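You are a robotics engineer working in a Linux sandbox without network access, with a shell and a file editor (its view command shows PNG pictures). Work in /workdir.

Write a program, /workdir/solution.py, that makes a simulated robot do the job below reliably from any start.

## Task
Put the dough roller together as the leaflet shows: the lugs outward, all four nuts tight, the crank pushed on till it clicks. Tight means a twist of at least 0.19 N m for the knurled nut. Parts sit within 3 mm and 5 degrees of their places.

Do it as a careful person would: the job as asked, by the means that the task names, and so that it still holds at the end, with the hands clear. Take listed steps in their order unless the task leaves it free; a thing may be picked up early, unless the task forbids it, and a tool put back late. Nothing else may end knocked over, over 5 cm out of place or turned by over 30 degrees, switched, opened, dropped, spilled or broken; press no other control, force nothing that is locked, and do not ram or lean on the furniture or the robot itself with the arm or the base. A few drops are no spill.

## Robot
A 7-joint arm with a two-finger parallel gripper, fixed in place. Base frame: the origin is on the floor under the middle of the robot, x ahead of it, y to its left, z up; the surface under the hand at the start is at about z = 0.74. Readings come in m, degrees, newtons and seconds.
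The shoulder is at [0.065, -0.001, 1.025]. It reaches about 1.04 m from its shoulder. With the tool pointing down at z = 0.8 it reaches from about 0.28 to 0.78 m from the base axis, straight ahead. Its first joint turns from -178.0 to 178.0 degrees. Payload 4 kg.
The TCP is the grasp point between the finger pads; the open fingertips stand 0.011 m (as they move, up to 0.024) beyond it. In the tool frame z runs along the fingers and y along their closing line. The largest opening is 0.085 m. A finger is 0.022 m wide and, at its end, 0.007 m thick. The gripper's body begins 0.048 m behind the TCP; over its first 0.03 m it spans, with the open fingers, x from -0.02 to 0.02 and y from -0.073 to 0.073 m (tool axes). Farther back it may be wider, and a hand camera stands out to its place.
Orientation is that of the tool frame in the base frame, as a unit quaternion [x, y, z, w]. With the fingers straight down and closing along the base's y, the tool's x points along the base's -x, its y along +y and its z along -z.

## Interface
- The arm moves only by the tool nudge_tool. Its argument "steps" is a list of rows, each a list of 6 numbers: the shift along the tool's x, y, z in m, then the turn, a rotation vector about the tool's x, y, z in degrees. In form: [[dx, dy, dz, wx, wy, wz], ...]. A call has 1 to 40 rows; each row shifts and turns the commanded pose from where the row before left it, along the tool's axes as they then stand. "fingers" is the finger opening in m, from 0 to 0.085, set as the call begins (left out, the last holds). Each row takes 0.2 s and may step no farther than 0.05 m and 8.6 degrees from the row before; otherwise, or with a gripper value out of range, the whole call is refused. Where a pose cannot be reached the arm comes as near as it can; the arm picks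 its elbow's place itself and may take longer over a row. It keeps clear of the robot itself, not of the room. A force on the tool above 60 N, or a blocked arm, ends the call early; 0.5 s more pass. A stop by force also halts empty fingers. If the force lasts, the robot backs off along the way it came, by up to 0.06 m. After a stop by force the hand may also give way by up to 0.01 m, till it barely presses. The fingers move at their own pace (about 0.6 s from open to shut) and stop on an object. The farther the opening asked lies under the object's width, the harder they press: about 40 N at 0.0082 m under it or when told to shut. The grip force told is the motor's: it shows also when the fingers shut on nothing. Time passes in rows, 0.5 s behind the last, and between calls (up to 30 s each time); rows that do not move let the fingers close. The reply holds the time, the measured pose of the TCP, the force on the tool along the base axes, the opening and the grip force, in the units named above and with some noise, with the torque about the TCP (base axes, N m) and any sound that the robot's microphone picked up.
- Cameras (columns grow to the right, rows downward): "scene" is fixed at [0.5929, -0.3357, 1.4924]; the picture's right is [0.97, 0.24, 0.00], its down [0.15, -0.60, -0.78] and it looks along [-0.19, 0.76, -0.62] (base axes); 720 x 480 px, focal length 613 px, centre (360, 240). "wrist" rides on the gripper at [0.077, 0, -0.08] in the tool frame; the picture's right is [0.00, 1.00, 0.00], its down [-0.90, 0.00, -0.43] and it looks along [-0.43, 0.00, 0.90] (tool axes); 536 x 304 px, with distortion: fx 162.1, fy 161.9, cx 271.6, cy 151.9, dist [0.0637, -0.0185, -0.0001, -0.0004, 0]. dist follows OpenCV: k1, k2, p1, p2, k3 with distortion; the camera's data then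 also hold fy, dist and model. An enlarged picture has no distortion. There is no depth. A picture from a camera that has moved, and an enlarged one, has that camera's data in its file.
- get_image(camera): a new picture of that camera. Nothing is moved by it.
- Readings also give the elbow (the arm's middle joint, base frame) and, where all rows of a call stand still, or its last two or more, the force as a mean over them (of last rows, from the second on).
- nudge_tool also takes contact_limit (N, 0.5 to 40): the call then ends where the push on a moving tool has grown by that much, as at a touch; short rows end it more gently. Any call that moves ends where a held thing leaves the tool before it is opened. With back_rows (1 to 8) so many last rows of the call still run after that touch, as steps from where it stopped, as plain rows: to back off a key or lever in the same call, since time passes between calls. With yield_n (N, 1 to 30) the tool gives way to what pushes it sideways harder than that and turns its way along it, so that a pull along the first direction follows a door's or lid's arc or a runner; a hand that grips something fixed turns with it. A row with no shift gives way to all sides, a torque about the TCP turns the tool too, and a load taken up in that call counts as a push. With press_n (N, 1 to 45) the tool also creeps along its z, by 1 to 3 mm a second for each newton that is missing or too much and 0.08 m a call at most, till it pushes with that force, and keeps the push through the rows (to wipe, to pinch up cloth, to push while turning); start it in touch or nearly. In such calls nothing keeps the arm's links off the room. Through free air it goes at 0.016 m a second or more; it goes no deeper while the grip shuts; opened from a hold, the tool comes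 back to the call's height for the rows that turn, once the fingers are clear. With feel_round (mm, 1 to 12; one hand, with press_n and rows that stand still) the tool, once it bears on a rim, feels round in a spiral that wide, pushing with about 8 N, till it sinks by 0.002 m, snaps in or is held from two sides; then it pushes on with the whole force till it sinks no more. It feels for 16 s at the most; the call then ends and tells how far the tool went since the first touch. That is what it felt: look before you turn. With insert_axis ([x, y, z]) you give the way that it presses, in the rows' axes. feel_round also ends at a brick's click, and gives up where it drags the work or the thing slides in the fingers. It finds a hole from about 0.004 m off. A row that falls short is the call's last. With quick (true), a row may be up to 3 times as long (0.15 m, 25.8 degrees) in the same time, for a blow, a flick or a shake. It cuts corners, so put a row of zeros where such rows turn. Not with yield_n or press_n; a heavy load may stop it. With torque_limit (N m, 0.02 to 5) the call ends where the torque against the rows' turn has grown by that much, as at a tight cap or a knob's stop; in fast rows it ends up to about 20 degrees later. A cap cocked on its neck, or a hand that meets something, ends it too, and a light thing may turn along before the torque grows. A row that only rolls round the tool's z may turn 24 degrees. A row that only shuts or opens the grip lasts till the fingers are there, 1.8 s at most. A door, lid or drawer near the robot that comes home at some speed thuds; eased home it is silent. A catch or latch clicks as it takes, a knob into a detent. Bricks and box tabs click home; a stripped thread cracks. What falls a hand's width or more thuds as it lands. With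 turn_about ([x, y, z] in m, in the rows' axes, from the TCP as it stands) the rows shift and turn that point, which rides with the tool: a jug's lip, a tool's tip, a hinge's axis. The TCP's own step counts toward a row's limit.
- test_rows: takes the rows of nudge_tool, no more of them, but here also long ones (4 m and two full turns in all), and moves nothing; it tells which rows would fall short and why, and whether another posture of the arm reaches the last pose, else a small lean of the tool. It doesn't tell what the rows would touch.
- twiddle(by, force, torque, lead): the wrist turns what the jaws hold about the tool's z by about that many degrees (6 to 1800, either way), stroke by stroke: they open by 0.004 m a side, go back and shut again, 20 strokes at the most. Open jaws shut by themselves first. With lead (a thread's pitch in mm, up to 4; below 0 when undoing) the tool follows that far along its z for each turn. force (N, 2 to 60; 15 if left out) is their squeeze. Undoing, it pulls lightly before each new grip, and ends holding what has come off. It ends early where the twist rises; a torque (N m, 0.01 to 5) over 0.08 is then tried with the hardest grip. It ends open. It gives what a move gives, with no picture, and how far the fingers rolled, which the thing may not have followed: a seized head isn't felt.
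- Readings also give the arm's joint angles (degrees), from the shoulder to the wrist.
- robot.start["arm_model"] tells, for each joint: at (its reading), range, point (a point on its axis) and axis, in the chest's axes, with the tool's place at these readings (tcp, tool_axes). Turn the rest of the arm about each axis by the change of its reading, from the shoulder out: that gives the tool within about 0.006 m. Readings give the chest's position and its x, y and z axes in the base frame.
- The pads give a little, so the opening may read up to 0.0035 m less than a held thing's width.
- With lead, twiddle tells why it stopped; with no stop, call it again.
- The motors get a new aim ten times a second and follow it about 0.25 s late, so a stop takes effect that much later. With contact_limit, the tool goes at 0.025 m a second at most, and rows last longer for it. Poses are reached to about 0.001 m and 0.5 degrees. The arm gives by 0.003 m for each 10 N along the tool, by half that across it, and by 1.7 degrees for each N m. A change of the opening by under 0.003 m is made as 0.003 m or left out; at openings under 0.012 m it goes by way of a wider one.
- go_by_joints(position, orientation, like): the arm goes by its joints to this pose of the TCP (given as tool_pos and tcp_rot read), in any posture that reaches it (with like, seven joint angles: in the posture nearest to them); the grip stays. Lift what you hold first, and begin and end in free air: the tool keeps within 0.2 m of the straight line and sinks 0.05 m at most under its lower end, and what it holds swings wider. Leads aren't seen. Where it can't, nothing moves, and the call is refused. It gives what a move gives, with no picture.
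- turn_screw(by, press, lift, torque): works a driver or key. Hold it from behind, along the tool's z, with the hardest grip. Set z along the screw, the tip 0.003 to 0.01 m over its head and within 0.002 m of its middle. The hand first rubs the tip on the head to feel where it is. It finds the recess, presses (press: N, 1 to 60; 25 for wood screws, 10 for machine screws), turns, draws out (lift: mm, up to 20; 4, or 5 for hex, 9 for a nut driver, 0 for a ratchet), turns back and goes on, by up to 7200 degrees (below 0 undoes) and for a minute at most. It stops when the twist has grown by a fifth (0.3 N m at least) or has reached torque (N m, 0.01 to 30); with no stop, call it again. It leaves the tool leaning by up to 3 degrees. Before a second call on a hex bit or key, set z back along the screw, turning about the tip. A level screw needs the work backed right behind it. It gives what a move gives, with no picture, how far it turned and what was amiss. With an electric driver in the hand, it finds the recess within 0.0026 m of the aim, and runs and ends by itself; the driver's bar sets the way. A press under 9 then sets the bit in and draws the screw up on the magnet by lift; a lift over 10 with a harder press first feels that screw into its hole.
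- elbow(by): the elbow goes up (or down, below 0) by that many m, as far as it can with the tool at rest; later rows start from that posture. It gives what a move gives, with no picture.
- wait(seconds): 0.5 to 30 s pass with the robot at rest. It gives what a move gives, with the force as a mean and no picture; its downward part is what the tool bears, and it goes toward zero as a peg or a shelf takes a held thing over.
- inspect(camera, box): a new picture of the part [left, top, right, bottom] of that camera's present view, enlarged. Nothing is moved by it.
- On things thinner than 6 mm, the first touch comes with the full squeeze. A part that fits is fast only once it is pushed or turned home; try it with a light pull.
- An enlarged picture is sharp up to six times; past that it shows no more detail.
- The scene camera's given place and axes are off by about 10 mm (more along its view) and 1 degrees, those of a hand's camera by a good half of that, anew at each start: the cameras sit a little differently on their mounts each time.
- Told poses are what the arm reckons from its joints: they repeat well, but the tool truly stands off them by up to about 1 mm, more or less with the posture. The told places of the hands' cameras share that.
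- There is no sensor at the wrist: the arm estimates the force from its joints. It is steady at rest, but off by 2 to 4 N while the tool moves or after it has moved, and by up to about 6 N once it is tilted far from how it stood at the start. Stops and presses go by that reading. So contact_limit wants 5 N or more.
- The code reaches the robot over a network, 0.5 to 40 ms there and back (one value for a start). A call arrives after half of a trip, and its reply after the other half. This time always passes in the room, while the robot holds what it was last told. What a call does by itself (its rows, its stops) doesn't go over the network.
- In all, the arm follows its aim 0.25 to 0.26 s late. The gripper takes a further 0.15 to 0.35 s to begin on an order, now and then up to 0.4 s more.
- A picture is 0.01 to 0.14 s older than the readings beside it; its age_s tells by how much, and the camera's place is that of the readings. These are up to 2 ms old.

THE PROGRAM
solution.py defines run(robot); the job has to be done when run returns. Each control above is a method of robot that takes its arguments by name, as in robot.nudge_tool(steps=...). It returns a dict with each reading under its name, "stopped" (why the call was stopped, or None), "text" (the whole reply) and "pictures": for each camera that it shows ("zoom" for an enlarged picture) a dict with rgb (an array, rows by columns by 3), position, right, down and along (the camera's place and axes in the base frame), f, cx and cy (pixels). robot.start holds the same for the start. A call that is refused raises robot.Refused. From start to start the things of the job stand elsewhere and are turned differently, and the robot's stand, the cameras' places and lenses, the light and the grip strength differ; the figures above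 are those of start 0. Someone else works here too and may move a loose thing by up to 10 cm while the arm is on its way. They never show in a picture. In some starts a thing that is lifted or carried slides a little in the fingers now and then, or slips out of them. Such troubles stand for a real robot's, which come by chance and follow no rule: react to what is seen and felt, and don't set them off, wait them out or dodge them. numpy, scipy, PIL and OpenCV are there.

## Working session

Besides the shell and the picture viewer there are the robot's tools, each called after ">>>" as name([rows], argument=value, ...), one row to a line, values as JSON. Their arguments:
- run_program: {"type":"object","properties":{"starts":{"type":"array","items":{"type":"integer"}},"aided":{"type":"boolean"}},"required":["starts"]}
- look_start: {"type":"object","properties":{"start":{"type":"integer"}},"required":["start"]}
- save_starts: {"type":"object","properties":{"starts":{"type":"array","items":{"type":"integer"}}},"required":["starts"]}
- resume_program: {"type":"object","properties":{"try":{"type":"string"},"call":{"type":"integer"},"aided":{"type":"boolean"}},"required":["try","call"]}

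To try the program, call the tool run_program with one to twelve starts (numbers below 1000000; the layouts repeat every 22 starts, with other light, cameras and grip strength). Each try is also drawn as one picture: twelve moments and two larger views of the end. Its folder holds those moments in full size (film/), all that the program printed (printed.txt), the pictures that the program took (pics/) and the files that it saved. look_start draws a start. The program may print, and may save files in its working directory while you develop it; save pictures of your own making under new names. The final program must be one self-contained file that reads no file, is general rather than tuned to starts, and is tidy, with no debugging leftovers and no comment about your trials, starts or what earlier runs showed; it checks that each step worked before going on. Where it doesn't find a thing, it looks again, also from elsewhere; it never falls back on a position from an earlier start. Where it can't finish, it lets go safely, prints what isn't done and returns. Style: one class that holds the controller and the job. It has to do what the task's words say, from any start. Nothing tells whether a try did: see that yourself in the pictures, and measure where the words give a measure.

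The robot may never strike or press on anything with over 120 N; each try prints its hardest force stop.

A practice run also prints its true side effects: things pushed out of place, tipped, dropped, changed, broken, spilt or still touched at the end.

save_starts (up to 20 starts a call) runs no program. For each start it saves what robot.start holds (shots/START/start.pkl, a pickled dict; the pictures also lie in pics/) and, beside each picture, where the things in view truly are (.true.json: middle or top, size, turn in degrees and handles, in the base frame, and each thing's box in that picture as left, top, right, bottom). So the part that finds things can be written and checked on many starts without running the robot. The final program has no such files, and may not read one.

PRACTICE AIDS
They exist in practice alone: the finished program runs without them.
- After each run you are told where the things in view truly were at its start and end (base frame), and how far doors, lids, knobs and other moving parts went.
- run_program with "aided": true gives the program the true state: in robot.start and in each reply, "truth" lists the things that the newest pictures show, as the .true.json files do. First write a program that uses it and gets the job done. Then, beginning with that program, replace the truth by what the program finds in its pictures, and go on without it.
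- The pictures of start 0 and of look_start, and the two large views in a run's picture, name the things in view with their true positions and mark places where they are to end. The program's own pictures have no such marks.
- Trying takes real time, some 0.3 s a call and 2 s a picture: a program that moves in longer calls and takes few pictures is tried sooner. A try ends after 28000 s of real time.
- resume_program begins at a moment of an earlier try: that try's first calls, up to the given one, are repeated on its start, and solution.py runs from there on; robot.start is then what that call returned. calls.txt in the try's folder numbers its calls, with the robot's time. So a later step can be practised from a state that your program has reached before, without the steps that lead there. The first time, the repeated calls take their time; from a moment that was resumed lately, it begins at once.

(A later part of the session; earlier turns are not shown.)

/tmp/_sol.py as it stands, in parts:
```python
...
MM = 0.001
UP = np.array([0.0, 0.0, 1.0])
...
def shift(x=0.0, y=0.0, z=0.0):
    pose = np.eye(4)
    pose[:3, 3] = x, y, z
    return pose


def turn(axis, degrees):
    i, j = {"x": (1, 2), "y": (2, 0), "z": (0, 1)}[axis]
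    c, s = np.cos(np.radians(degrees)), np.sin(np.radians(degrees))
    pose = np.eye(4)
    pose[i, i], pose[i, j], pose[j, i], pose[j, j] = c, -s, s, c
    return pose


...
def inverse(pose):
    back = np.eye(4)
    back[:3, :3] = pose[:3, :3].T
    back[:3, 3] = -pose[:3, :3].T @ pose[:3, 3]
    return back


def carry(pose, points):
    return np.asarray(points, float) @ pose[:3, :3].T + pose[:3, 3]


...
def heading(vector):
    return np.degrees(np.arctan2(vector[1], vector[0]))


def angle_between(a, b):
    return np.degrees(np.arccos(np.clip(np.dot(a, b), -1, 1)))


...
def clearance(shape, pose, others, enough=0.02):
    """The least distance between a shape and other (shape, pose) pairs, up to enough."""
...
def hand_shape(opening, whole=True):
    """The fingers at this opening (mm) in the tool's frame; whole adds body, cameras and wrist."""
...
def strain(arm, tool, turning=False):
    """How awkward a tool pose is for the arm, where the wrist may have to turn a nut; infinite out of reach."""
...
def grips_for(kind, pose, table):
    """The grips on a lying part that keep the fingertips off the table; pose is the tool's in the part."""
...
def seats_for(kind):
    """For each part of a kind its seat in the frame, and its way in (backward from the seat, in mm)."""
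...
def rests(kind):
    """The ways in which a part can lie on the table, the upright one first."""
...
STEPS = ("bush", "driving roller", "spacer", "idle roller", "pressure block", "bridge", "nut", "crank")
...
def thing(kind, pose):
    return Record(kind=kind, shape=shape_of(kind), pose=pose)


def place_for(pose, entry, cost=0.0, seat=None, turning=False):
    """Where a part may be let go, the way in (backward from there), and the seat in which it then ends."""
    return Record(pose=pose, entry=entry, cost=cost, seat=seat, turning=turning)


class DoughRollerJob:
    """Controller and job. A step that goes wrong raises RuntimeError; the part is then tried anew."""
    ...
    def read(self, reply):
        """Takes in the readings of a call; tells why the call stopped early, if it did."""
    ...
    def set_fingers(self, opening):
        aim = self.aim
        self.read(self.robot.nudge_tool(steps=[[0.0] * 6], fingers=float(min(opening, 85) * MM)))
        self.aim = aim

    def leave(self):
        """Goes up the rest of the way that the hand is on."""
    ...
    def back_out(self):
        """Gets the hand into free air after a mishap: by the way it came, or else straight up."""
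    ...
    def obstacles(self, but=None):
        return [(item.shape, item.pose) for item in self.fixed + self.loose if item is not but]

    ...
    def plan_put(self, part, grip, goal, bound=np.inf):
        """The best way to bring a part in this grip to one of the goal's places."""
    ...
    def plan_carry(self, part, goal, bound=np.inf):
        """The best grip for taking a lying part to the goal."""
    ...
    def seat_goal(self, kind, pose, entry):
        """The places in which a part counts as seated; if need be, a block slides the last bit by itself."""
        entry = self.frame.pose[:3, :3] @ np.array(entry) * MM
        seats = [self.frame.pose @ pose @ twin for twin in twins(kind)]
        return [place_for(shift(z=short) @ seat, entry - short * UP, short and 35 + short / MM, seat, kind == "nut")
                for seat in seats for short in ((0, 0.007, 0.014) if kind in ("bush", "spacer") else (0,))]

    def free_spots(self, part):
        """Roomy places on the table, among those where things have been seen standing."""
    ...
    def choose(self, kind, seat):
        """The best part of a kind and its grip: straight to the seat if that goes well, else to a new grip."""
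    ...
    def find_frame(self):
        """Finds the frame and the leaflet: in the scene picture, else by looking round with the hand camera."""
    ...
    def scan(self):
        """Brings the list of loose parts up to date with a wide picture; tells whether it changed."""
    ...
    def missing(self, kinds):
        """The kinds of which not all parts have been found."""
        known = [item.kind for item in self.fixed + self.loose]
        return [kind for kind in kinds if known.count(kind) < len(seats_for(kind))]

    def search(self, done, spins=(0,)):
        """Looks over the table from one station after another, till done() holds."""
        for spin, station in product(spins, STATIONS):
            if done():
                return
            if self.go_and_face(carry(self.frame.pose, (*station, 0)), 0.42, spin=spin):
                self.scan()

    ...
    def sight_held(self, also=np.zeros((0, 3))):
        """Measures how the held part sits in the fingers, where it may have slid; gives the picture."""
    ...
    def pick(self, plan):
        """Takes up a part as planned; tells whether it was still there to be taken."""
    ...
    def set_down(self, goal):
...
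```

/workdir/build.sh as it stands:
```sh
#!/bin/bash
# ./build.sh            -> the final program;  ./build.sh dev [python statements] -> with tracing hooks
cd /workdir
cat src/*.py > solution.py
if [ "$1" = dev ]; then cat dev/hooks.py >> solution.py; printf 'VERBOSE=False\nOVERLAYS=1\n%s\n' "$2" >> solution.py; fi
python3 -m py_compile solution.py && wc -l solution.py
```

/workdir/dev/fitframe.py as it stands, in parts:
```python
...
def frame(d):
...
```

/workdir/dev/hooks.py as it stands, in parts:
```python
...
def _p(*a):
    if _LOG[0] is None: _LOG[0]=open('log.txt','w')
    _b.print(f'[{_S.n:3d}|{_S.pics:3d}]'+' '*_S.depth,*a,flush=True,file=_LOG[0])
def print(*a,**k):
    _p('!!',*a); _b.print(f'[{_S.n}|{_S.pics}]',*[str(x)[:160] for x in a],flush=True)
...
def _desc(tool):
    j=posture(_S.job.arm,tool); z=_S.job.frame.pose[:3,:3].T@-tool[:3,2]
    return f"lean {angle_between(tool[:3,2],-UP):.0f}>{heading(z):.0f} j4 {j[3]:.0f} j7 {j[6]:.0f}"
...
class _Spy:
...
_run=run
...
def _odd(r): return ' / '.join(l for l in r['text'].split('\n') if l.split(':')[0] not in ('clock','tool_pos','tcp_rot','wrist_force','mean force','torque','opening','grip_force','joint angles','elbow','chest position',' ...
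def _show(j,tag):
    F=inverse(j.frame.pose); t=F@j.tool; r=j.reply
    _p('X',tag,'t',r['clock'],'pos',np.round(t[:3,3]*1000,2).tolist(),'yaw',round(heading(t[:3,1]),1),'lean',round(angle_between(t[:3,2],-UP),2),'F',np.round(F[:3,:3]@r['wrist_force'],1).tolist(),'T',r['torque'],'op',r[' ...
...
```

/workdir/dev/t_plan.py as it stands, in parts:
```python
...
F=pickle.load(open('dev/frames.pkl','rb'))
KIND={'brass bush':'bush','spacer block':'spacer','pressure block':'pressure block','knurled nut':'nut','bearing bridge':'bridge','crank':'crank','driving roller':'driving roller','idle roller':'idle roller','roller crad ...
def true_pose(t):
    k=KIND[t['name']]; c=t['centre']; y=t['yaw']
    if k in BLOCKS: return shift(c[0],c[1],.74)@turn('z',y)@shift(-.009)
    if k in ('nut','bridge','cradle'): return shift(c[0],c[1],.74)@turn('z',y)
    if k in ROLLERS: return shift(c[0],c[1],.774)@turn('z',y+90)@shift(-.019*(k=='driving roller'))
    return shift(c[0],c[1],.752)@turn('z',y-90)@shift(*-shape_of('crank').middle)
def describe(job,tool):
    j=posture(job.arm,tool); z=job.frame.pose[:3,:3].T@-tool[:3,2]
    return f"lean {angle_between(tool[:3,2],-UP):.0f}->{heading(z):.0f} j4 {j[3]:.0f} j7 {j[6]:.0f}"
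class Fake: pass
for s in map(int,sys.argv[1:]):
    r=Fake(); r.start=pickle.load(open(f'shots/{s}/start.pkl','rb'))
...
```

```bash
cd /workdir && grep -h -E "==|NO PLAN|crank|Error|STAGE" /tmp/p1.txt /tmp/p2.txt | sed 's/np.float64//g; s/array//g; s/  */ /g' | cut -c1-130; grep -A20 "start 18" /tmp/p2.txt | grep nut
```

```text
== start 0
 bush STAGE w44 cost 29 | pick r0.64 lean 0->50 j4 57 j7 -34 c0 | put lean 0->155 j4 90 j7 83 c27 | 2.8s
 crank seat w24 cost 48 | pick r0.70 lean 5->0 j4 30 j7 -76 c0 | put lean 5->0 j4 80 j7 -79 c12 | 6.9s
== start 1
 nut STAGE w26 cost 6 | pick r0.66 lean 10->34 j4 40 j7 -51 c0 | put lean 10->60 j4 83 j7 1 c2 | 9.2s
 nut STAGE w26 cost 8 | pick r0.59 lean 10->57 j4 58 j7 -25 c3 | put lean 10->60 j4 83 j7 1 c2 | 5.1s
 crank STAGE w8 cost 35 | pick r0.67 lean 0->157 j4 36 j7 -8 c0 | put lean 0->145 j4 96 j7 -6 c34 | 6.2s
 crank seat w8 cost 34 | pick r0.47 lean 10->55 j4 83 j7 -5 c0 | put lean 30->90 j4 38 j7 5 c32 | 1.8s
== start 2
 bush STAGE w44 cost 39 | pick r0.63 lean 10->159 j4 61 j7 64 c0 | put lean 10->140 j4 76 j7 64 c33 | 4.9s
 bridge: NO PLAN 6.2s [(([-0.134, 0.059]), (0.52))]
 nut STAGE w26 cost 2 | pick r0.27 lean 5->49 j4 134 j7 -1 c0 | put lean 5->60 j4 89 j7 1 c1 | 2.5s
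 crank STAGE w8 cost 22 | pick r0.43 lean 30->-64 j4 123 j7 -33 c0 | put lean 30->-120 j4 129 j7 2 c14 | 6.5s
 crank seat w8 cost 10 | pick r0.47 lean 5->60 j4 90 j7 -2 c0 | put lean 35->90 j4 55 j7 9 c9 | 1.2s
== start 3
 bush STAGE w44 cost 30 | pick r0.47 lean 0->-7 j4 99 j7 -93 c0 | put lean 0->-145 j4 94 j7 79 c26 | 3.8s
 crank seat w8 cost 26 | pick r0.56 lean 20->78 j4 35 j7 -1 c0 | put lean 30->90 j4 39 j7 1 c21 | 2.0s
== start 4
 spacer STAGE w44 cost 36 | pick r0.38 lean 0->109 j4 119 j7 -46 c0 | put lean 0->65 j4 95 j7 -84 c35 | 11.6s
 spacer STAGE w44 cost 38 | pick r0.51 lean 0->65 j4 95 j7 -84 c0 | put lean 0->65 j4 95 j7 -84 c35 | 8.5s
 spacer STAGE w44 cost 38 | pick r0.51 lean 0->65 j4 95 j7 -84 c0 | put lean 0->65 j4 95 j7 -84 c35 | 8.2s
 spacer STAGE w44 cost 38 | pick r0.51 lean 0->65 j4 95 j7 -84 c0 | put lean 0->65 j4 95 j7 -84 c35 | 10.1s
 crank seat w24 cost 57 | pick r0.59 lean 30->-1 j4 68 j7 -56 c12 | put lean 30->0 j4 84 j7 -51 c7 | 10.5s
== start 5
 crank seat w24 cost 50 | pick r0.70 lean 30->-24 j4 53 j7 -80 c4 | put lean 30->0 j4 74 j7 -52 c7 | 5.7s
== start 6
 bush STAGE w44 cost 46 | pick r0.77 lean 15->-120 j4 41 j7 15 c0 | put lean 15->-75 j4 122 j7 110 c39 | 2.9s
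 spacer STAGE w36 cost 47 | pick r0.70 lean 0->97 j4 34 j7 25 c17 | put lean 0->135 j4 117 j7 83 c14 | 8.3s
 crank seat w8 cost 30 | pick r0.73 lean 10->-83 j4 22 j7 33 c0 | put lean 90->-90 j4 119 j7 7 c28 | 3.7s
== start 7
 bush STAGE w44 cost 39 | pick r0.76 lean 10->-166 j4 34 j7 -10 c0 | put lean 10->-60 j4 71 j7 105 c34 | 2.2s
 crank seat w8 cost 17 | pick r0.68 lean 5->127 j4 35 j7 85 c0 | put lean 75->-90 j4 110 j7 -12 c23 | 1.9s
== start 8
 nut STAGE w26 cost 5 | pick r0.58 lean 10->51 j4 62 j7 -15 c2 | put lean 10->50 j4 82 j7 -2 c2 | 24.6s
 nut STAGE w26 cost 31 | pick r0.63 lean 60->179 j4 43 j7 -129 c1 | put lean 60->-80 j4 119 j7 -1 c10 | 14.4s
 crank seat w8 cost 18 | pick r0.69 lean 5->-123 j4 42 j7 -3 c0 | put lean 95->-90 j4 129 j7 22 c17 | 1.4s
== start 9
 pressure block STAGE w44 cost 31 | pick r0.43 lean 5->48 j4 106 j7 -50 c0 | put lean 5->160 j4 116 j7 51 c28 | 3.9s
 nut STAGE w26 cost 13 | pick r0.54 lean 10->178 j4 74 j7 27 c4 | put lean 10->160 j4 65 j7 6 c6 | 7.6s
 crank seat w8 cost 10 | pick r0.48 lean 5->91 j4 86 j7 -3 c0 | put lean 35->90 j4 68 j7 -12 c9 | 1.0s
== start 10
 pressure block STAGE w44 cost 44 | pick r0.76 lean 10->160 j4 19 j7 -68 c0 | put lean 10->-160 j4 108 j7 -7 c30 | 2.5s
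 nut STAGE w26 cost 4 | pick r0.25 lean 5->106 j4 138 j7 -0 c0 | put lean 5->25 j4 90 j7 1 c2 | 6.7s
 nut STAGE w26 cost 30 | pick r0.61 lean 20->136 j4 58 j7 61 c22 | put lean 20->20 j4 69 j7 -3 c4 | 8.6s
 crank STAGE w24 cost 70 | pick r0.78 lean 30->-172 j4 32 j7 138 c0 | put lean 30->110 j4 38 j7 67 c43 | 8.5s
 crank seat w8 cost 16 | pick r0.61 lean 10->20 j4 37 j7 -2 c0 | put lean 90->-90 j4 77 j7 -28 c14 | 1.1s
== start 11
 pressure block STAGE w44 cost 38 | pick r0.89 lean 40->-129 j4 38 j7 -40 c0 | put lean 40->-85 j4 118 j7 -22 c28 | 1.1s
 nut STAGE w26 cost 5 | pick r0.63 lean 10->49 j4 43 j7 -24 c0 | put lean 10->65 j4 82 j7 2 c2 | 4.9s
 crank seat w24 cost 48 | pick r0.69 lean 5->22 j4 29 j7 -47 c0 | put lean 5->0 j4 75 j7 -70 c12 | 10.2s
== start 12
 spacer STAGE w44 cost 26 | pick r0.66 lean 0->-128 j4 48 j7 78 c0 | put lean 0->45 j4 94 j7 -93 c24 | 11.5s
 nut STAGE w26 cost 10 | pick r0.64 lean 10->92 j4 38 j7 -7 c6 | put lean 10->50 j4 82 j7 2 c2 | 6.5s
 crank STAGE w8 cost 47 | pick r0.73 lean 10->-108 j4 33 j7 -3 c0 | put lean 10->-125 j4 107 j7 1 c44 | 6.0s
 crank seat w24 cost 45 | pick r0.47 lean 5->-35 j4 101 j7 -81 c0 | put lean 5->0 j4 86 j7 -67 c12 | 8.6s
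== start 13
 spacer STAGE w36 cost 36 | pick r0.70 lean 0->-124 j4 33 j7 44 c19 | put lean 0->140 j4 97 j7 -16 c7 | 3.0s
 pressure block STAGE w44 cost 33 | pick r0.82 lean 25->-91 j4 43 j7 26 c0 | put lean 25->-20 j4 90 j7 131 c27 | 1.3s
 nut STAGE w26 cost 4 | pick r0.57 lean 10->75 j4 62 j7 -3 c0 | put lean 10->130 j4 82 j7 -10 c2 | 4.8s
 crank seat w24 cost 44 | pick r0.64 lean 5->32 j4 53 j7 -38 c0 | put lean 5->0 j4 83 j7 -75 c12 | 8.0s
== start 14
 bush STAGE w44 cost 32 | pick r0.67 lean 0->42 j4 46 j7 -18 c3 | put lean 0->-165 j4 97 j7 74 c27 | 5.5s
 spacer STAGE w36 cost 26 | pick r0.66 lean 5->25 j4 41 j7 -38 c1 | put lean 5->-155 j4 95 j7 74 c8 | 5.0s
 crank seat w8 cost 40 | pick r0.78 lean 20->-87 j4 28 j7 30 c0 | put lean 100->-90 j4 112 j7 8 c30 | 2.7s
== start 15
 nut STAGE w26 cost 18 | pick r0.53 lean 10->153 j4 78 j7 27 c13 | put lean 10->60 j4 83 j7 -0 c2 | 5.9s
 crank seat w8 cost 28 | pick r0.64 lean 0->177 j4 46 j7 11 c0 | put lean 30->90 j4 47 j7 4 c27 | 1.6s
== start 16
 bush STAGE w44 cost 37 | pick r0.67 lean 0->-0 j4 44 j7 -84 c0 | put lean 0->170 j4 96 j7 72 c33 | 4.4s
 nut STAGE w26 cost 10 | pick r0.61 lean 20->6 j4 70 j7 -76 c1 | put lean 20->140 j4 67 j7 -1 c4 | 11.9s
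 crank seat w8 cost 35 | pick r0.50 lean 10->118 j4 73 j7 23 c0 | put lean 30->90 j4 37 j7 -11 c33 | 3.0s
== start 17
 spacer STAGE w36 cost 32 | pick r0.51 lean 20->-24 j4 95 j7 116 c0 | put lean 20->145 j4 81 j7 -118 c18 | 3.1s
 crank seat w24 cost 44 | pick r0.58 lean 15->8 j4 69 j7 -57 c1 | put lean 15->0 j4 86 j7 -61 c10 | 7.4s
== start 18
 bush STAGE w44 cost 61 | pick r0.46 lean 0->-19 j4 103 j7 -135 c0 | put lean 0->100 j4 80 j7 2 c56 | 7.0s
 nut STAGE w26 cost 15 | pick r0.71 lean 35->-5 j4 57 j7 -79 c0 | put lean 35->115 j4 43 j7 7 c6 | 5.5s
 crank seat w8 cost 16 | pick r0.66 lean 0->173 j4 44 j7 -17 c0 | put lean 90->-90 j4 129 j7 -15 c15 | 1.3s
== start 19
 crank STAGE w8 cost 50 | pick r0.73 lean 15->-72 j4 38 j7 36 c0 | put lean 15->-85 j4 111 j7 78 c46 | 9.4s
 crank seat w24 cost 44 | pick r0.45 lean 5->5 j4 102 j7 -41 c0 | put lean 5->0 j4 75 j7 -70 c12 | 12.2s
  nut             seat  w26 cost 93 | pick r0.51 lean 10->-57 j4 105 j7 -2 c0 | put lean 10->-30 j4 36 j7 24 c11 | 61.3s
  nut             seat  w26 cost 3 | pick r0.43 lean 0->120 j4 110 j7 -3 c0 | put lean 0->-150 j4 30 j7 78 c3 | 0.6s
  nut             seat  w26 cost 7 | pick r0.66 lean 0->-131 j4 50 j7 31 c6 | put lean 0->-75 j4 69 j7 78 c0 | 1.0s
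  nut             STAGE w26 cost 15 | pick r0.71 lean 35->-5 j4 57 j7 -79 c0 | put lean 35->115 j4 43 j7 7 c6 | 5.5s
  nut             seat  w26 cost 0 | pick r0.50 lean 0->-170 j4 95 j7 -5 c0 | put lean 0->-75 j4 54 j7 81 c0 | 0.3s
```

```bash
cd /workdir && python3 - <<'E'
s=open('dev/t_plan.py').read()
a=s.index("for s in map(int,sys.argv[1:]):")
head,body=s[:a],s[a:]
new=head+'''def layout(s):
    r=Fake(); r.start=pickle.load(open(f'shots/{s}/start.pkl','rb'))
    job=DoughRollerJob(r)
    P=F[s].copy(); P=shift(*P[:2,3],.74)@turn('z',45*round(heading(P[:3,0])/45))
    job.frame=thing('frame',P); job.fixed=[job.frame,thing('leaflet',P@shift(-.28,.2))]
    job.ground=list(carry(P,job.frame.shape.vertices)[:,:2])
    T={}
    for c in ('scene','wrist'):
        for t in json.load(open(f'shots/{s}/pics/000_{c}.true.json'))['things']: T[tuple(np.round(t['centre'],3))]=t
    for t in T.values():
        k=KIND[t['name']]
        if k=='cradle': continue
        job.loose.append(thing(k,true_pose(t))); job.ground.append(np.array(t['centre'][:2]))
        if k=='driving roller': job.fixed.append(thing('cradle',true_pose(t)@shift(0,.045,-.034)))
    return job
def upto(job,kind,n=0):
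    """everything before the nth part of this kind is fitted"""
    for k in STEPS:
        for i,(pose,entry) in enumerate(seats_for(k)):
            if k==kind and i==n: return job.seat_goal(k,pose,entry)
            job.fixed.append(thing(k,job.frame.pose@pose))
        job.loose=[p for p in job.loose if p.kind!=k]
def play(s,only=STEPS):
    job=layout(s); P=job.frame.pose
    print('== start',s)
    for kind in STEPS:
        for pose,entry in seats_for(kind):
            place=P@pose
            seat=job.seat_goal(kind,pose,entry)
            if kind not in only: job.loose=[p for p in job.loose if p.kind!=kind]
            for it in range(4):
                if not any(p.kind==kind for p in job.loose): break
                t0=time.time(); plan=job.choose(kind,seat)
                if plan is None: print(f'  {kind}: NO PLAN {time.time()-t0:.1f}s',[(carry(inverse(P),p.pose[:3,3])[:2].round(3),np.hypot(*(p.pose[:2,3]-(.06,0))).round(2)) for p in job.loose if p.kind==kind]); break
                put=job.plan_put(plan.part,plan.grip,plan.goal)
                print(f"  {kind:15s} {'seat ' if plan.final else 'STAGE'} w{plan.grip.width:.0f} cost {plan.cost:.0f} | pick r{np.hypot(*(plan.part.pose[:2,3]-(.06,0))):.2f} {describe(job,plan.pick.tool)} c{plan.pick.cost:.0f} | put {describe(job,put.tool)} c{put.cost:.0f} | {time.time()-t0:.1f}s",flush=True)
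                plan.part.pose=put.place; plan.part.regrips=getattr(plan.part,'regrips',0)+1
                if plan.final:
                    job.loose=[p for p in job.loose if p is not plan.part]; break
            job.fixed.append(thing(kind,place))
if __name__=='__main__' and len(sys.argv)>1:
    only=[a for a in sys.argv[1:] if not a.isdigit()] or STEPS
    for s in [int(a) for a in sys.argv[1:] if a.isdigit()]: play(s,only)
'''
open('dev/t_plan.py','w').write(new)
E
cat > /tmp/t.py <<'E'
exec(open('/workdir/dev/t_plan.py').read())
job=layout(0); seat=upto(job,'crank'); part=job.loose[0]
gs=[g for g in grips_for('crank',part.pose,.74) if g.width<10 and (part.pose@g.pose)[2,2]<-0.999]
for g in gs:
  print('grip',g.cost,carry(inverse(g.pose),(0,0,0)).round(3))
  for p in seat:
    tool=p.pose@g.pose
    if tool[2,2]<-0.5:
        rs=[]
        for it in job.fixed:
            c=clearance(hand_shape(14),tool,[(it.shape,it.pose)])
            if c<0.008: rs.append((it.kind,round(c*1000,1)))
        z=job.frame.pose[:3,:3].T@-tool[:3,2]
        print(round(angle_between(tool[:3,2],-UP)),round(heading(z)),round(strain(job.arm,tool)if strain(job.arm,tool)<999 else 999),rs)
job=layout(2); seat=upto(job,'bridge',1)
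for p in job.loose:
    if p.kind=='bridge': r=inverse(job.frame.pose)@p.pose; print(r[:3,3],heading(r[:3,0]),clearance(p.shape,p.pose,job.obstacles(p)))
E
python3 /tmp/t.py | sed 's/np.float64//g'
```

```text
grip 3.1199999999999757 [0.029 0.022 0.016]
0 -90 999 [('frame', (-6.3)), ('spacer', (1.1)), ('pressure block', (-2.5)), ('bridge', (-6.1)), ('nut', (-6.0))]
10 -90 999 [('frame', (-2.8)), ('spacer', (2.1)), ('idle roller', (2.0)), ('pressure block', (-5.4)), ('bridge', (-6.0)), ('nut', (-5.9))]
20 -90 999 [('frame', (-0.1)), ('spacer', (2.1)), ('idle roller', (0.8)), ('pressure block', (-6.2)), ('bridge', (-5.1)), ('nut', (-0.3)), ('nut', (0.8))]
30 -90 13 [('frame', (-3.7)), ('spacer', (0.4)), ('idle roller', (2.2)), ('pressure block', (-5.9)), ('bridge', (-5.8)), ('nut', (-6.2))]
40 -90 13 [('frame', (-6.1)), ('spacer', (0.0)), ('idle roller', (4.7)), ('pressure block', (-6.2)), ('bridge', (-6.3)), ('nut', (-6.3))]
50 -90 999 [('frame', (-6.2)), ('spacer', (-0.3)), ('idle roller', (7.5)), ('pressure block', (-4.4)), ('bridge', (-6.2)), ('nut', (-5.6))]
60 90 999 [('frame', (0.5))]
50 90 999 [('frame', (0.5))]
40 90 999 [('frame', (4.0))]
30 90 999 [('frame', (1.7))]
20 90 999 [('frame', (-3.6)), ('bridge', (-1.4)), ('nut', (3.5))]
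10 90 999 [('frame', (-6.1)), ('spacer', (4.5)), ('pressure block', (5.0)), ('bridge', (-6.2)), ('nut', (-4.8))]
grip 0.0 [-0.029 -0.022  0.016]
0 -180 0 [('frame', (-6.3)), ('spacer', (1.1)), ('pressure block', (-2.5)), ('bridge', (-6.1)), ('nut', (-6.0))]
10 -90 2 [('frame', (-2.8)), ('spacer', (2.1)), ('idle roller', (2.0)), ('pressure block', (-5.4)), ('bridge', (-6.0)), ('nut', (-5.9))]
20 -90 3 [('frame', (-0.1)), ('spacer', (2.1)), ('idle roller', (0.8)), ('pressure block', (-6.2)), ('bridge', (-5.1)), ('nut', (-0.3)), ('nut', (0.8))]
30 -90 10 [('frame', (-3.7)), ('spacer', (0.4)), ('idle roller', (2.2)), ('pressure block', (-5.9)), ('bridge', (-5.8)), ('nut', (-6.2))]
40 -90 9 [('frame', (-6.1)), ('spacer', (0.0)), ('idle roller', (4.7)), ('pressure block', (-6.2)), ('bridge', (-6.3)), ('nut', (-6.3))]
50 -90 8 [('frame', (-6.2)), ('spacer', (-0.3)), ('idle roller', (7.5)), ('pressure block', (-4.4)), ('bridge', (-6.2)), ('nut', (-5.6))]
60 -90 9 [('frame', (-5.2)), ('spacer', (-0.7)), ('pressure block', (1.5)), ('bridge', (-5.4)), ('nut', (5.7))]
60 90 999 [('frame', (0.5))]
50 90 999 [('frame', (0.5))]
40 90 999 [('frame', (4.0))]
30 90 999 [('frame', (1.7))]
20 90 3 [('frame', (-3.6)), ('bridge', (-1.4)), ('nut', (3.5))]
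10 90 2 [('frame', (-6.1)), ('spacer', (4.5)), ('pressure block', (5.0)), ('bridge', (-6.2)), ('nut', (-4.8))]
[-0.13378161  0.05878838  0.        ] -38.0 0.006257915743225498
[-0.01578161 -0.14921162  0.        ] 7.999999999999998 0.02
```

```bash
cd /workdir && cat > /tmp/e.py <<'E'
_gl=grip_lines
_MODE=[None]
def grip_lines(kind):
    if kind!='crank' or _MODE[0] is None: return _gl(kind)
    at=lambda x,y,z: shift(x*MM,y*MM,z*MM)
    return [{'hub2':(at(2,0,0),24.1,7,0,True),'hub5':(at(5,0,0),24.1,9,0,True),'arm':(at(21.6,29,0)@turn('z',90),8.1,8,0,True),'handle':(at(41,65.8,0),24.1,9,0,True)}[_MODE[0]]]
def _exp(self):
    self.find_frame()
    self.search(lambda: not self.missing(STEPS))
    for mode in ['arm','hub2','hub5','handle']*6:
        _MODE[0]=mode
        try:
            for _ in range(4):
                if not any(p.kind=='crank' for p in self.loose):
                    self.leave(); self.set_fingers(85); self.scan(); self.search(lambda: any(p.kind=='crank' for p in self.loose))
                part=[p for p in self.loose if p.kind=='crank'][0]
                rest=rests('crank')[int(part.pose[2,2]<0)]
                goal=[place_for(shift(*spot)@turn('z',yaw)@rest,0.025*UP,c) for spot,c in self.free_spots(part) for yaw in range(0,360,30)]
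                plan=self.plan_carry(part,goal)
                _p('X mode',mode,plan and _desc(plan.pick.tool))
                if self.pick(plan): break
            self.sight_held(); _show(self,'held')
            self.set_down(plan.goal)
        except (RuntimeError,self.robot.Refused) as t:
            print(mode,t); self.back_out()
            if self.held: self.held=None; self.set_fingers(85)
DoughRollerJob.run=_exp
E
./build.sh dev "$(cat /tmp/e.py)"
```

```text
1734 solution.py
```

>>> run_program(starts=[6,28], aided=true)

```text
start 6: the program crashed; ended at 125 s after 112 calls; force stops 0; side effects: roller crank is still touched; picture: runs/014_start6/film.png
truly, at the start (base frame, m): brass bush middle [0.144, -0.35, 0.75], turned 144.0 degrees; brass bush middle [0.104, -0.769, 0.75], turned 15.0 degrees; spacer block middle [0.37, -0.62, 0.763], turned 142.0 degrees; spacer block middle [0.067, -0.632, 0.763], turned -43.0 degrees; pressure block middle [-0.033, -0.488, 0.75], turned -20.0 degrees; pressure block middle [0.081, -0.508, 0.75], turned -155.0 degrees; driving roller middle [0.514, -0.2, 0.774], turned 131.0 degrees; idle roller middle [0.587, -0.256, 0.774], turned 131.0 degrees; bearing bridge middle [0.508, -0.016, 0.746], turned -62.0 degrees; bearing bridge middle [0.503, -0.438, 0.746], turned 129.0 degrees; knurled nut middle [0.464, -0.126, 0.748], turned -147.0 degrees; knurled nut middle [0.317, -0.163, 0.748], turned 86.0 degrees; knurled nut middle [0.142, -0.587, 0.748], turned -179.0 degrees; knurled nut middle [0.335, -0.216, 0.748], turned -128.0 degrees; crank middle [0.349, -0.728, 0.752], turned -38.0 degrees
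truly, at the end (base frame, m): brass bush middle [0.144, -0.35, 0.75], turned 144.0 degrees; brass bush middle [0.104, -0.769, 0.75], turned 15.0 degrees; spacer block middle [0.37, -0.62, 0.763], turned 142.0 degrees; spacer block middle [0.067, -0.632, 0.763], turned -43.0 degrees; pressure block middle [-0.033, -0.488, 0.75], turned -20.0 degrees; pressure block middle [0.081, -0.508, 0.75], turned -155.0 degrees; driving roller middle [0.514, -0.2, 0.774], turned 131.0 degrees; idle roller middle [0.587, -0.256, 0.774], turned 131.0 degrees; bearing bridge middle [0.508, -0.016, 0.746], turned -62.0 degrees; bearing bridge middle [0.503, -0.438, 0.746], turned 129.0 degrees; knurled nut middle [0.464, -0.126, 0.748], turned -147.0 degrees; knurled nut middle [0.317, -0.163, 0.748], turned 86.0 degrees; knurled nut middle [0.142, -0.587, 0.748], turned -179.0 degrees; knurled nut middle [0.335, -0.216, 0.748], turned -128.0 degrees; crank middle [0.328, -0.67, 1.053], turned -38.0 degrees; leaflet middle [0.643, -0.519, 0.873], turned -130.0 degrees
[112|59] END wall 87 cpu 17 fitted 0 clock 125.3
Traceback (most recent call last):
  File "solution.py", line 1695, in run
    try: _run(_Spy(robot))
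         ~~~~^^^^^^^^^^^^^
  File "solution.py", line 1577, in run
    DoughRollerJob(robot).run()
    ~~~~~~~~~~~~~~~~~~~~~~~~~^^
  File "solution.py", line 1729, in _exp
    self.sight_held(); _show(self,'held')
                       ~~~~~^^^^^^^^^^^^^
  File "solution.py", line 1701, in _show
    _p('X',tag,'t',r['clock'],'pos',np.round(t[:3,3]*1000,2).tolist(),'yaw',round(heading(t[:3,1]),1),'lean',round(angle_between(t[:3,2],-UP),2),'F',np.round(F[:3,:3]@r['wrist_force'],1).tolist(),'T',r['torque'],'op',r['opening'],'|',_odd(r)[:300],flush=True)
    ~~^^^^^^^^^^^^^^^^^^^^^^^^^^^^^^^^^^^^^^^^^^^^^^^^^^^^^^^^^^^^^^^^^^^^^^^^^^^^^^^^^^^^^^^^^^^^^^^^^^^^^^^^^^^^^^^^^^^^^^^^^^^^^^^^^^^^^^^^^^^^^^^^^^^^^^^^^^^^^^^^^^^^^^^^^^^^^^^^^^^^^^^^^^^^^^^^^^^^^^^^^^^^^^^^^^^^^^^^^^^^^^^^^^^^^^^^^^^^^^^^^^^^^^^^^^^^^
TypeError: _p() got an unexpected keyword argument 'flush'

start 28: the program crashed; ended at 131 s after 108 calls; force stops 0; side effects: roller crank is still touched; picture: runs/014_start28/film.png
truly, at the start (base frame, m): brass bush middle [0.144, -0.35, 0.75], turned 144.0 degrees; brass bush middle [0.103, -0.769, 0.75], turned 15.0 degrees; spacer block middle [0.37, -0.62, 0.763], turned 142.0 degrees; spacer block middle [0.066, -0.632, 0.763], turned -43.0 degrees; pressure block middle [-0.033, -0.488, 0.75], turned -20.0 degrees; pressure block middle [0.081, -0.508, 0.75], turned -155.0 degrees; driving roller middle [0.514, -0.2, 0.774], turned 130.0 degrees; idle roller middle [0.587, -0.256, 0.774], turned 130.0 degrees; bearing bridge middle [0.508, -0.017, 0.746], turned -62.0 degrees; bearing bridge middle [0.503, -0.438, 0.746], turned 129.0 degrees; knurled nut middle [0.464, -0.126, 0.748], turned -147.0 degrees; knurled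 nut middle [0.317, -0.163, 0.748], turned 86.0 degrees; knurled nut middle [0.141, -0.587, 0.748], turned -179.0 degrees; knurled nut middle [0.334, -0.216, 0.748], turned -128.0 degrees; crank middle [0.349, -0.728, 0.752], turned -38.0 degrees
truly, at the end (base frame, m): brass bush middle [0.144, -0.35, 0.75], turned 144.0 degrees; brass bush middle [0.103, -0.769, 0.75], turned 15.0 degrees; spacer block middle [0.37, -0.62, 0.763], turned 142.0 degrees; spacer block middle [0.066, -0.632, 0.763], turned -43.0 degrees; pressure block middle [-0.033, -0.488, 0.75], turned -20.0 degrees; pressure block middle [0.081, -0.508, 0.75], turned -155.0 degrees; driving roller middle [0.514, -0.2, 0.774], turned 130.0 degrees; idle roller middle [0.587, -0.256, 0.774], turned 130.0 degrees; bearing bridge middle [0.508, -0.017, 0.746], turned -62.0 degrees; bearing bridge middle [0.503, -0.438, 0.746], turned 129.0 degrees; knurled nut middle [0.464, -0.126, 0.748], turned -147.0 degrees; knurled nut middle [0.317, -0.163, 0.748], turned 86.0 degrees; knurled nut middle [0.141, -0.587, 0.748], turned -179.0 degrees; knurled nut middle [0.334, -0.216, 0.748], turned -128.0 degrees; crank middle [0.329, -0.67, 1.054], turned -38.0 degrees; leaflet middle [0.643, -0.52, 0.873], turned -130.0 degrees
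[108|55] END wall 88 cpu 19 fitted 0 clock 131.2
Traceback (most recent call last):
  File "solution.py", line 1695, in run
    try: _run(_Spy(robot))
         ~~~~^^^^^^^^^^^^^
  File "solution.py", line 1577, in run
    DoughRollerJob(robot).run()
    ~~~~~~~~~~~~~~~~~~~~~~~~~^^
  File "solution.py", line 1729, in _exp
    self.sight_held(); _show(self,'held')
                       ~~~~~^^^^^^^^^^^^^
  File "solution.py", line 1701, in _show
    _p('X',tag,'t',r['clock'],'pos',np.round(t[:3,3]*1000,2).tolist(),'yaw',round(heading(t[:3,1]),1),'lean',round(angle_between(t[:3,2],-UP),2),'F',np.round(F[:3,:3]@r['wrist_force'],1).tolist(),'T',r['torque'],'op',r['opening'],'|',_odd(r)[:300],flush=True)
    ~~^^^^^^^^^^^^^^^^^^^^^^^^^^^^^^^^^^^^^^^^^^^^^^^^^^^^^^^^^^^^^^^^^^^^^^^^^^^^^^^^^^^^^^^^^^^^^^^^^^^^^^^^^^^^^^^^^^^^^^^^^^^^^^^^^^^^^^^^^^^^^^^^^^^^^^^^^^^^^^^^^^^^^^^^^^^^^^^^^^^^^^^^^^^^^^^^^^^^^^^^^^^^^^^^^^^^^^^^^^^^^^^^^^^^^^^^^^^^^^^^^^^^^^^^^^^^^
TypeError: _p() got an unexpected keyword argument 'flush'
```

```bash
cd /workdir && python3 - <<'E'
s=open('dev/hooks.py').read()
s=s.replace("_odd(r)[:300],flush=True)","_odd(r)[:300])")
s=s.replace("    try: _run(_Spy(robot))\n","    try: _run(_Spy(robot))\n    except Exception as e:\n        import traceback; _p(traceback.format_exc()); print('CRASH',repr(e),traceback.extract_tb(e.__traceback__)[-1][1:3])\n")
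open('dev/hooks.py','w').write(s)
E
./build.sh dev "$(cat /tmp/e.py)"
```

```text
1736 solution.py
```

>>> run_program(starts=[6,28], aided=true)

```text
start 6: the program ran to its end; ended at 420 s after 266 calls; force stops 0; side effects: none; picture: runs/015_start6/film.png
truly, at the start (base frame, m): brass bush middle [0.144, -0.35, 0.75], turned 144.0 degrees; brass bush middle [0.104, -0.769, 0.75], turned 15.0 degrees; spacer block middle [0.37, -0.62, 0.763], turned 142.0 degrees; spacer block middle [0.067, -0.632, 0.763], turned -43.0 degrees; pressure block middle [-0.033, -0.488, 0.75], turned -20.0 degrees; pressure block middle [0.081, -0.508, 0.75], turned -155.0 degrees; driving roller middle [0.514, -0.2, 0.774], turned 131.0 degrees; idle roller middle [0.587, -0.256, 0.774], turned 131.0 degrees; bearing bridge middle [0.508, -0.016, 0.746], turned -62.0 degrees; bearing bridge middle [0.503, -0.438, 0.746], turned 129.0 degrees; knurled nut middle [0.464, -0.126, 0.748], turned -147.0 degrees; knurled nut middle [0.317, -0.163, 0.748], turned 86.0 degrees; knurled nut middle [0.142, -0.587, 0.748], turned -179.0 degrees; knurled nut middle [0.335, -0.216, 0.748], turned -128.0 degrees; crank middle [0.349, -0.728, 0.752], turned -38.0 degrees
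truly, at the end (base frame, m): brass bush middle [0.144, -0.35, 0.75], turned 144.0 degrees; brass bush middle [0.104, -0.769, 0.75], turned 15.0 degrees; spacer block middle [0.37, -0.62, 0.763], turned 142.0 degrees; spacer block middle [0.067, -0.632, 0.763], turned -43.0 degrees; pressure block middle [-0.033, -0.488, 0.75], turned -20.0 degrees; pressure block middle [0.081, -0.508, 0.75], turned -155.0 degrees; driving roller middle [0.514, -0.2, 0.774], turned 131.0 degrees; idle roller middle [0.587, -0.256, 0.774], turned 131.0 degrees; bearing bridge middle [0.508, -0.016, 0.746], turned -62.0 degrees; bearing bridge middle [0.503, -0.438, 0.746], turned 129.0 degrees; knurled nut middle [0.317, -0.163, 0.748], turned 86.0 degrees; knurled nut middle [0.142, -0.587, 0.748], turned -179.0 degrees; knurled nut middle [0.335, -0.216, 0.748], turned -128.0 degrees; crank middle [0.222, -0.719, 0.752], turned 90.0 degrees
[185|73] arm the crank has left the fingers
[266|95] CRASH AttributeError("'NoneType' object has no attribute 'part'") (1369, 'pick')
[266|95] END wall 249 cpu 26 fitted 0 clock 419.6

start 28: the program ran to its end; ended at 451 s after 290 calls; force stops 0; side effects: none; picture: runs/015_start28/film.png
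truly, at the start (base frame, m): brass bush middle [0.144, -0.35, 0.75], turned 144.0 degrees; brass bush middle [0.103, -0.769, 0.75], turned 15.0 degrees; spacer block middle [0.37, -0.62, 0.763], turned 142.0 degrees; spacer block middle [0.066, -0.632, 0.763], turned -43.0 degrees; pressure block middle [-0.033, -0.488, 0.75], turned -20.0 degrees; pressure block middle [0.081, -0.508, 0.75], turned -155.0 degrees; driving roller middle [0.514, -0.2, 0.774], turned 130.0 degrees; idle roller middle [0.587, -0.256, 0.774], turned 130.0 degrees; bearing bridge middle [0.508, -0.017, 0.746], turned -62.0 degrees; bearing bridge middle [0.503, -0.438, 0.746], turned 129.0 degrees; knurled nut middle [0.464, -0.126, 0.748], turned -147.0 degrees; knurled nut middle [0.317, -0.163, 0.748], turned 86.0 degrees; knurled nut middle [0.141, -0.587, 0.748], turned -179.0 degrees; knurled nut middle [0.334, -0.216, 0.748], turned -128.0 degrees; crank middle [0.349, -0.728, 0.752], turned -38.0 degrees
truly, at the end (base frame, m): brass bush middle [0.144, -0.35, 0.75], turned 144.0 degrees; brass bush middle [0.103, -0.769, 0.75], turned 15.0 degrees; spacer block middle [0.401, -0.597, 0.763], turned 111.0 degrees; spacer block middle [0.066, -0.632, 0.763], turned -43.0 degrees; pressure block middle [-0.033, -0.488, 0.75], turned -20.0 degrees; pressure block middle [0.081, -0.508, 0.75], turned -155.0 degrees; driving roller middle [0.514, -0.2, 0.774], turned 130.0 degrees; idle roller middle [0.587, -0.256, 0.774], turned 130.0 degrees; bearing bridge middle [0.508, -0.017, 0.746], turned -62.0 degrees; bearing bridge middle [0.503, -0.438, 0.746], turned 129.0 degrees; knurled nut middle [0.464, -0.126, 0.748], turned -147.0 degrees; knurled nut middle [0.317,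 -0.163, 0.748], turned 86.0 degrees; knurled nut middle [0.141, -0.587, 0.748], turned -179.0 degrees; knurled nut middle [0.334, -0.216, 0.748], turned -128.0 degrees; crank middle [0.405, -0.654, 0.752], turned 179.0 degrees
[170|74] handle the crank has left the fingers
[283|114] arm there is no way to set the crank down
[290|119] CRASH AttributeError("'NoneType' object has no attribute 'part'") (1369, 'pick')
[290|119] END wall 299 cpu 46 fitted 0 clock 448.7
```

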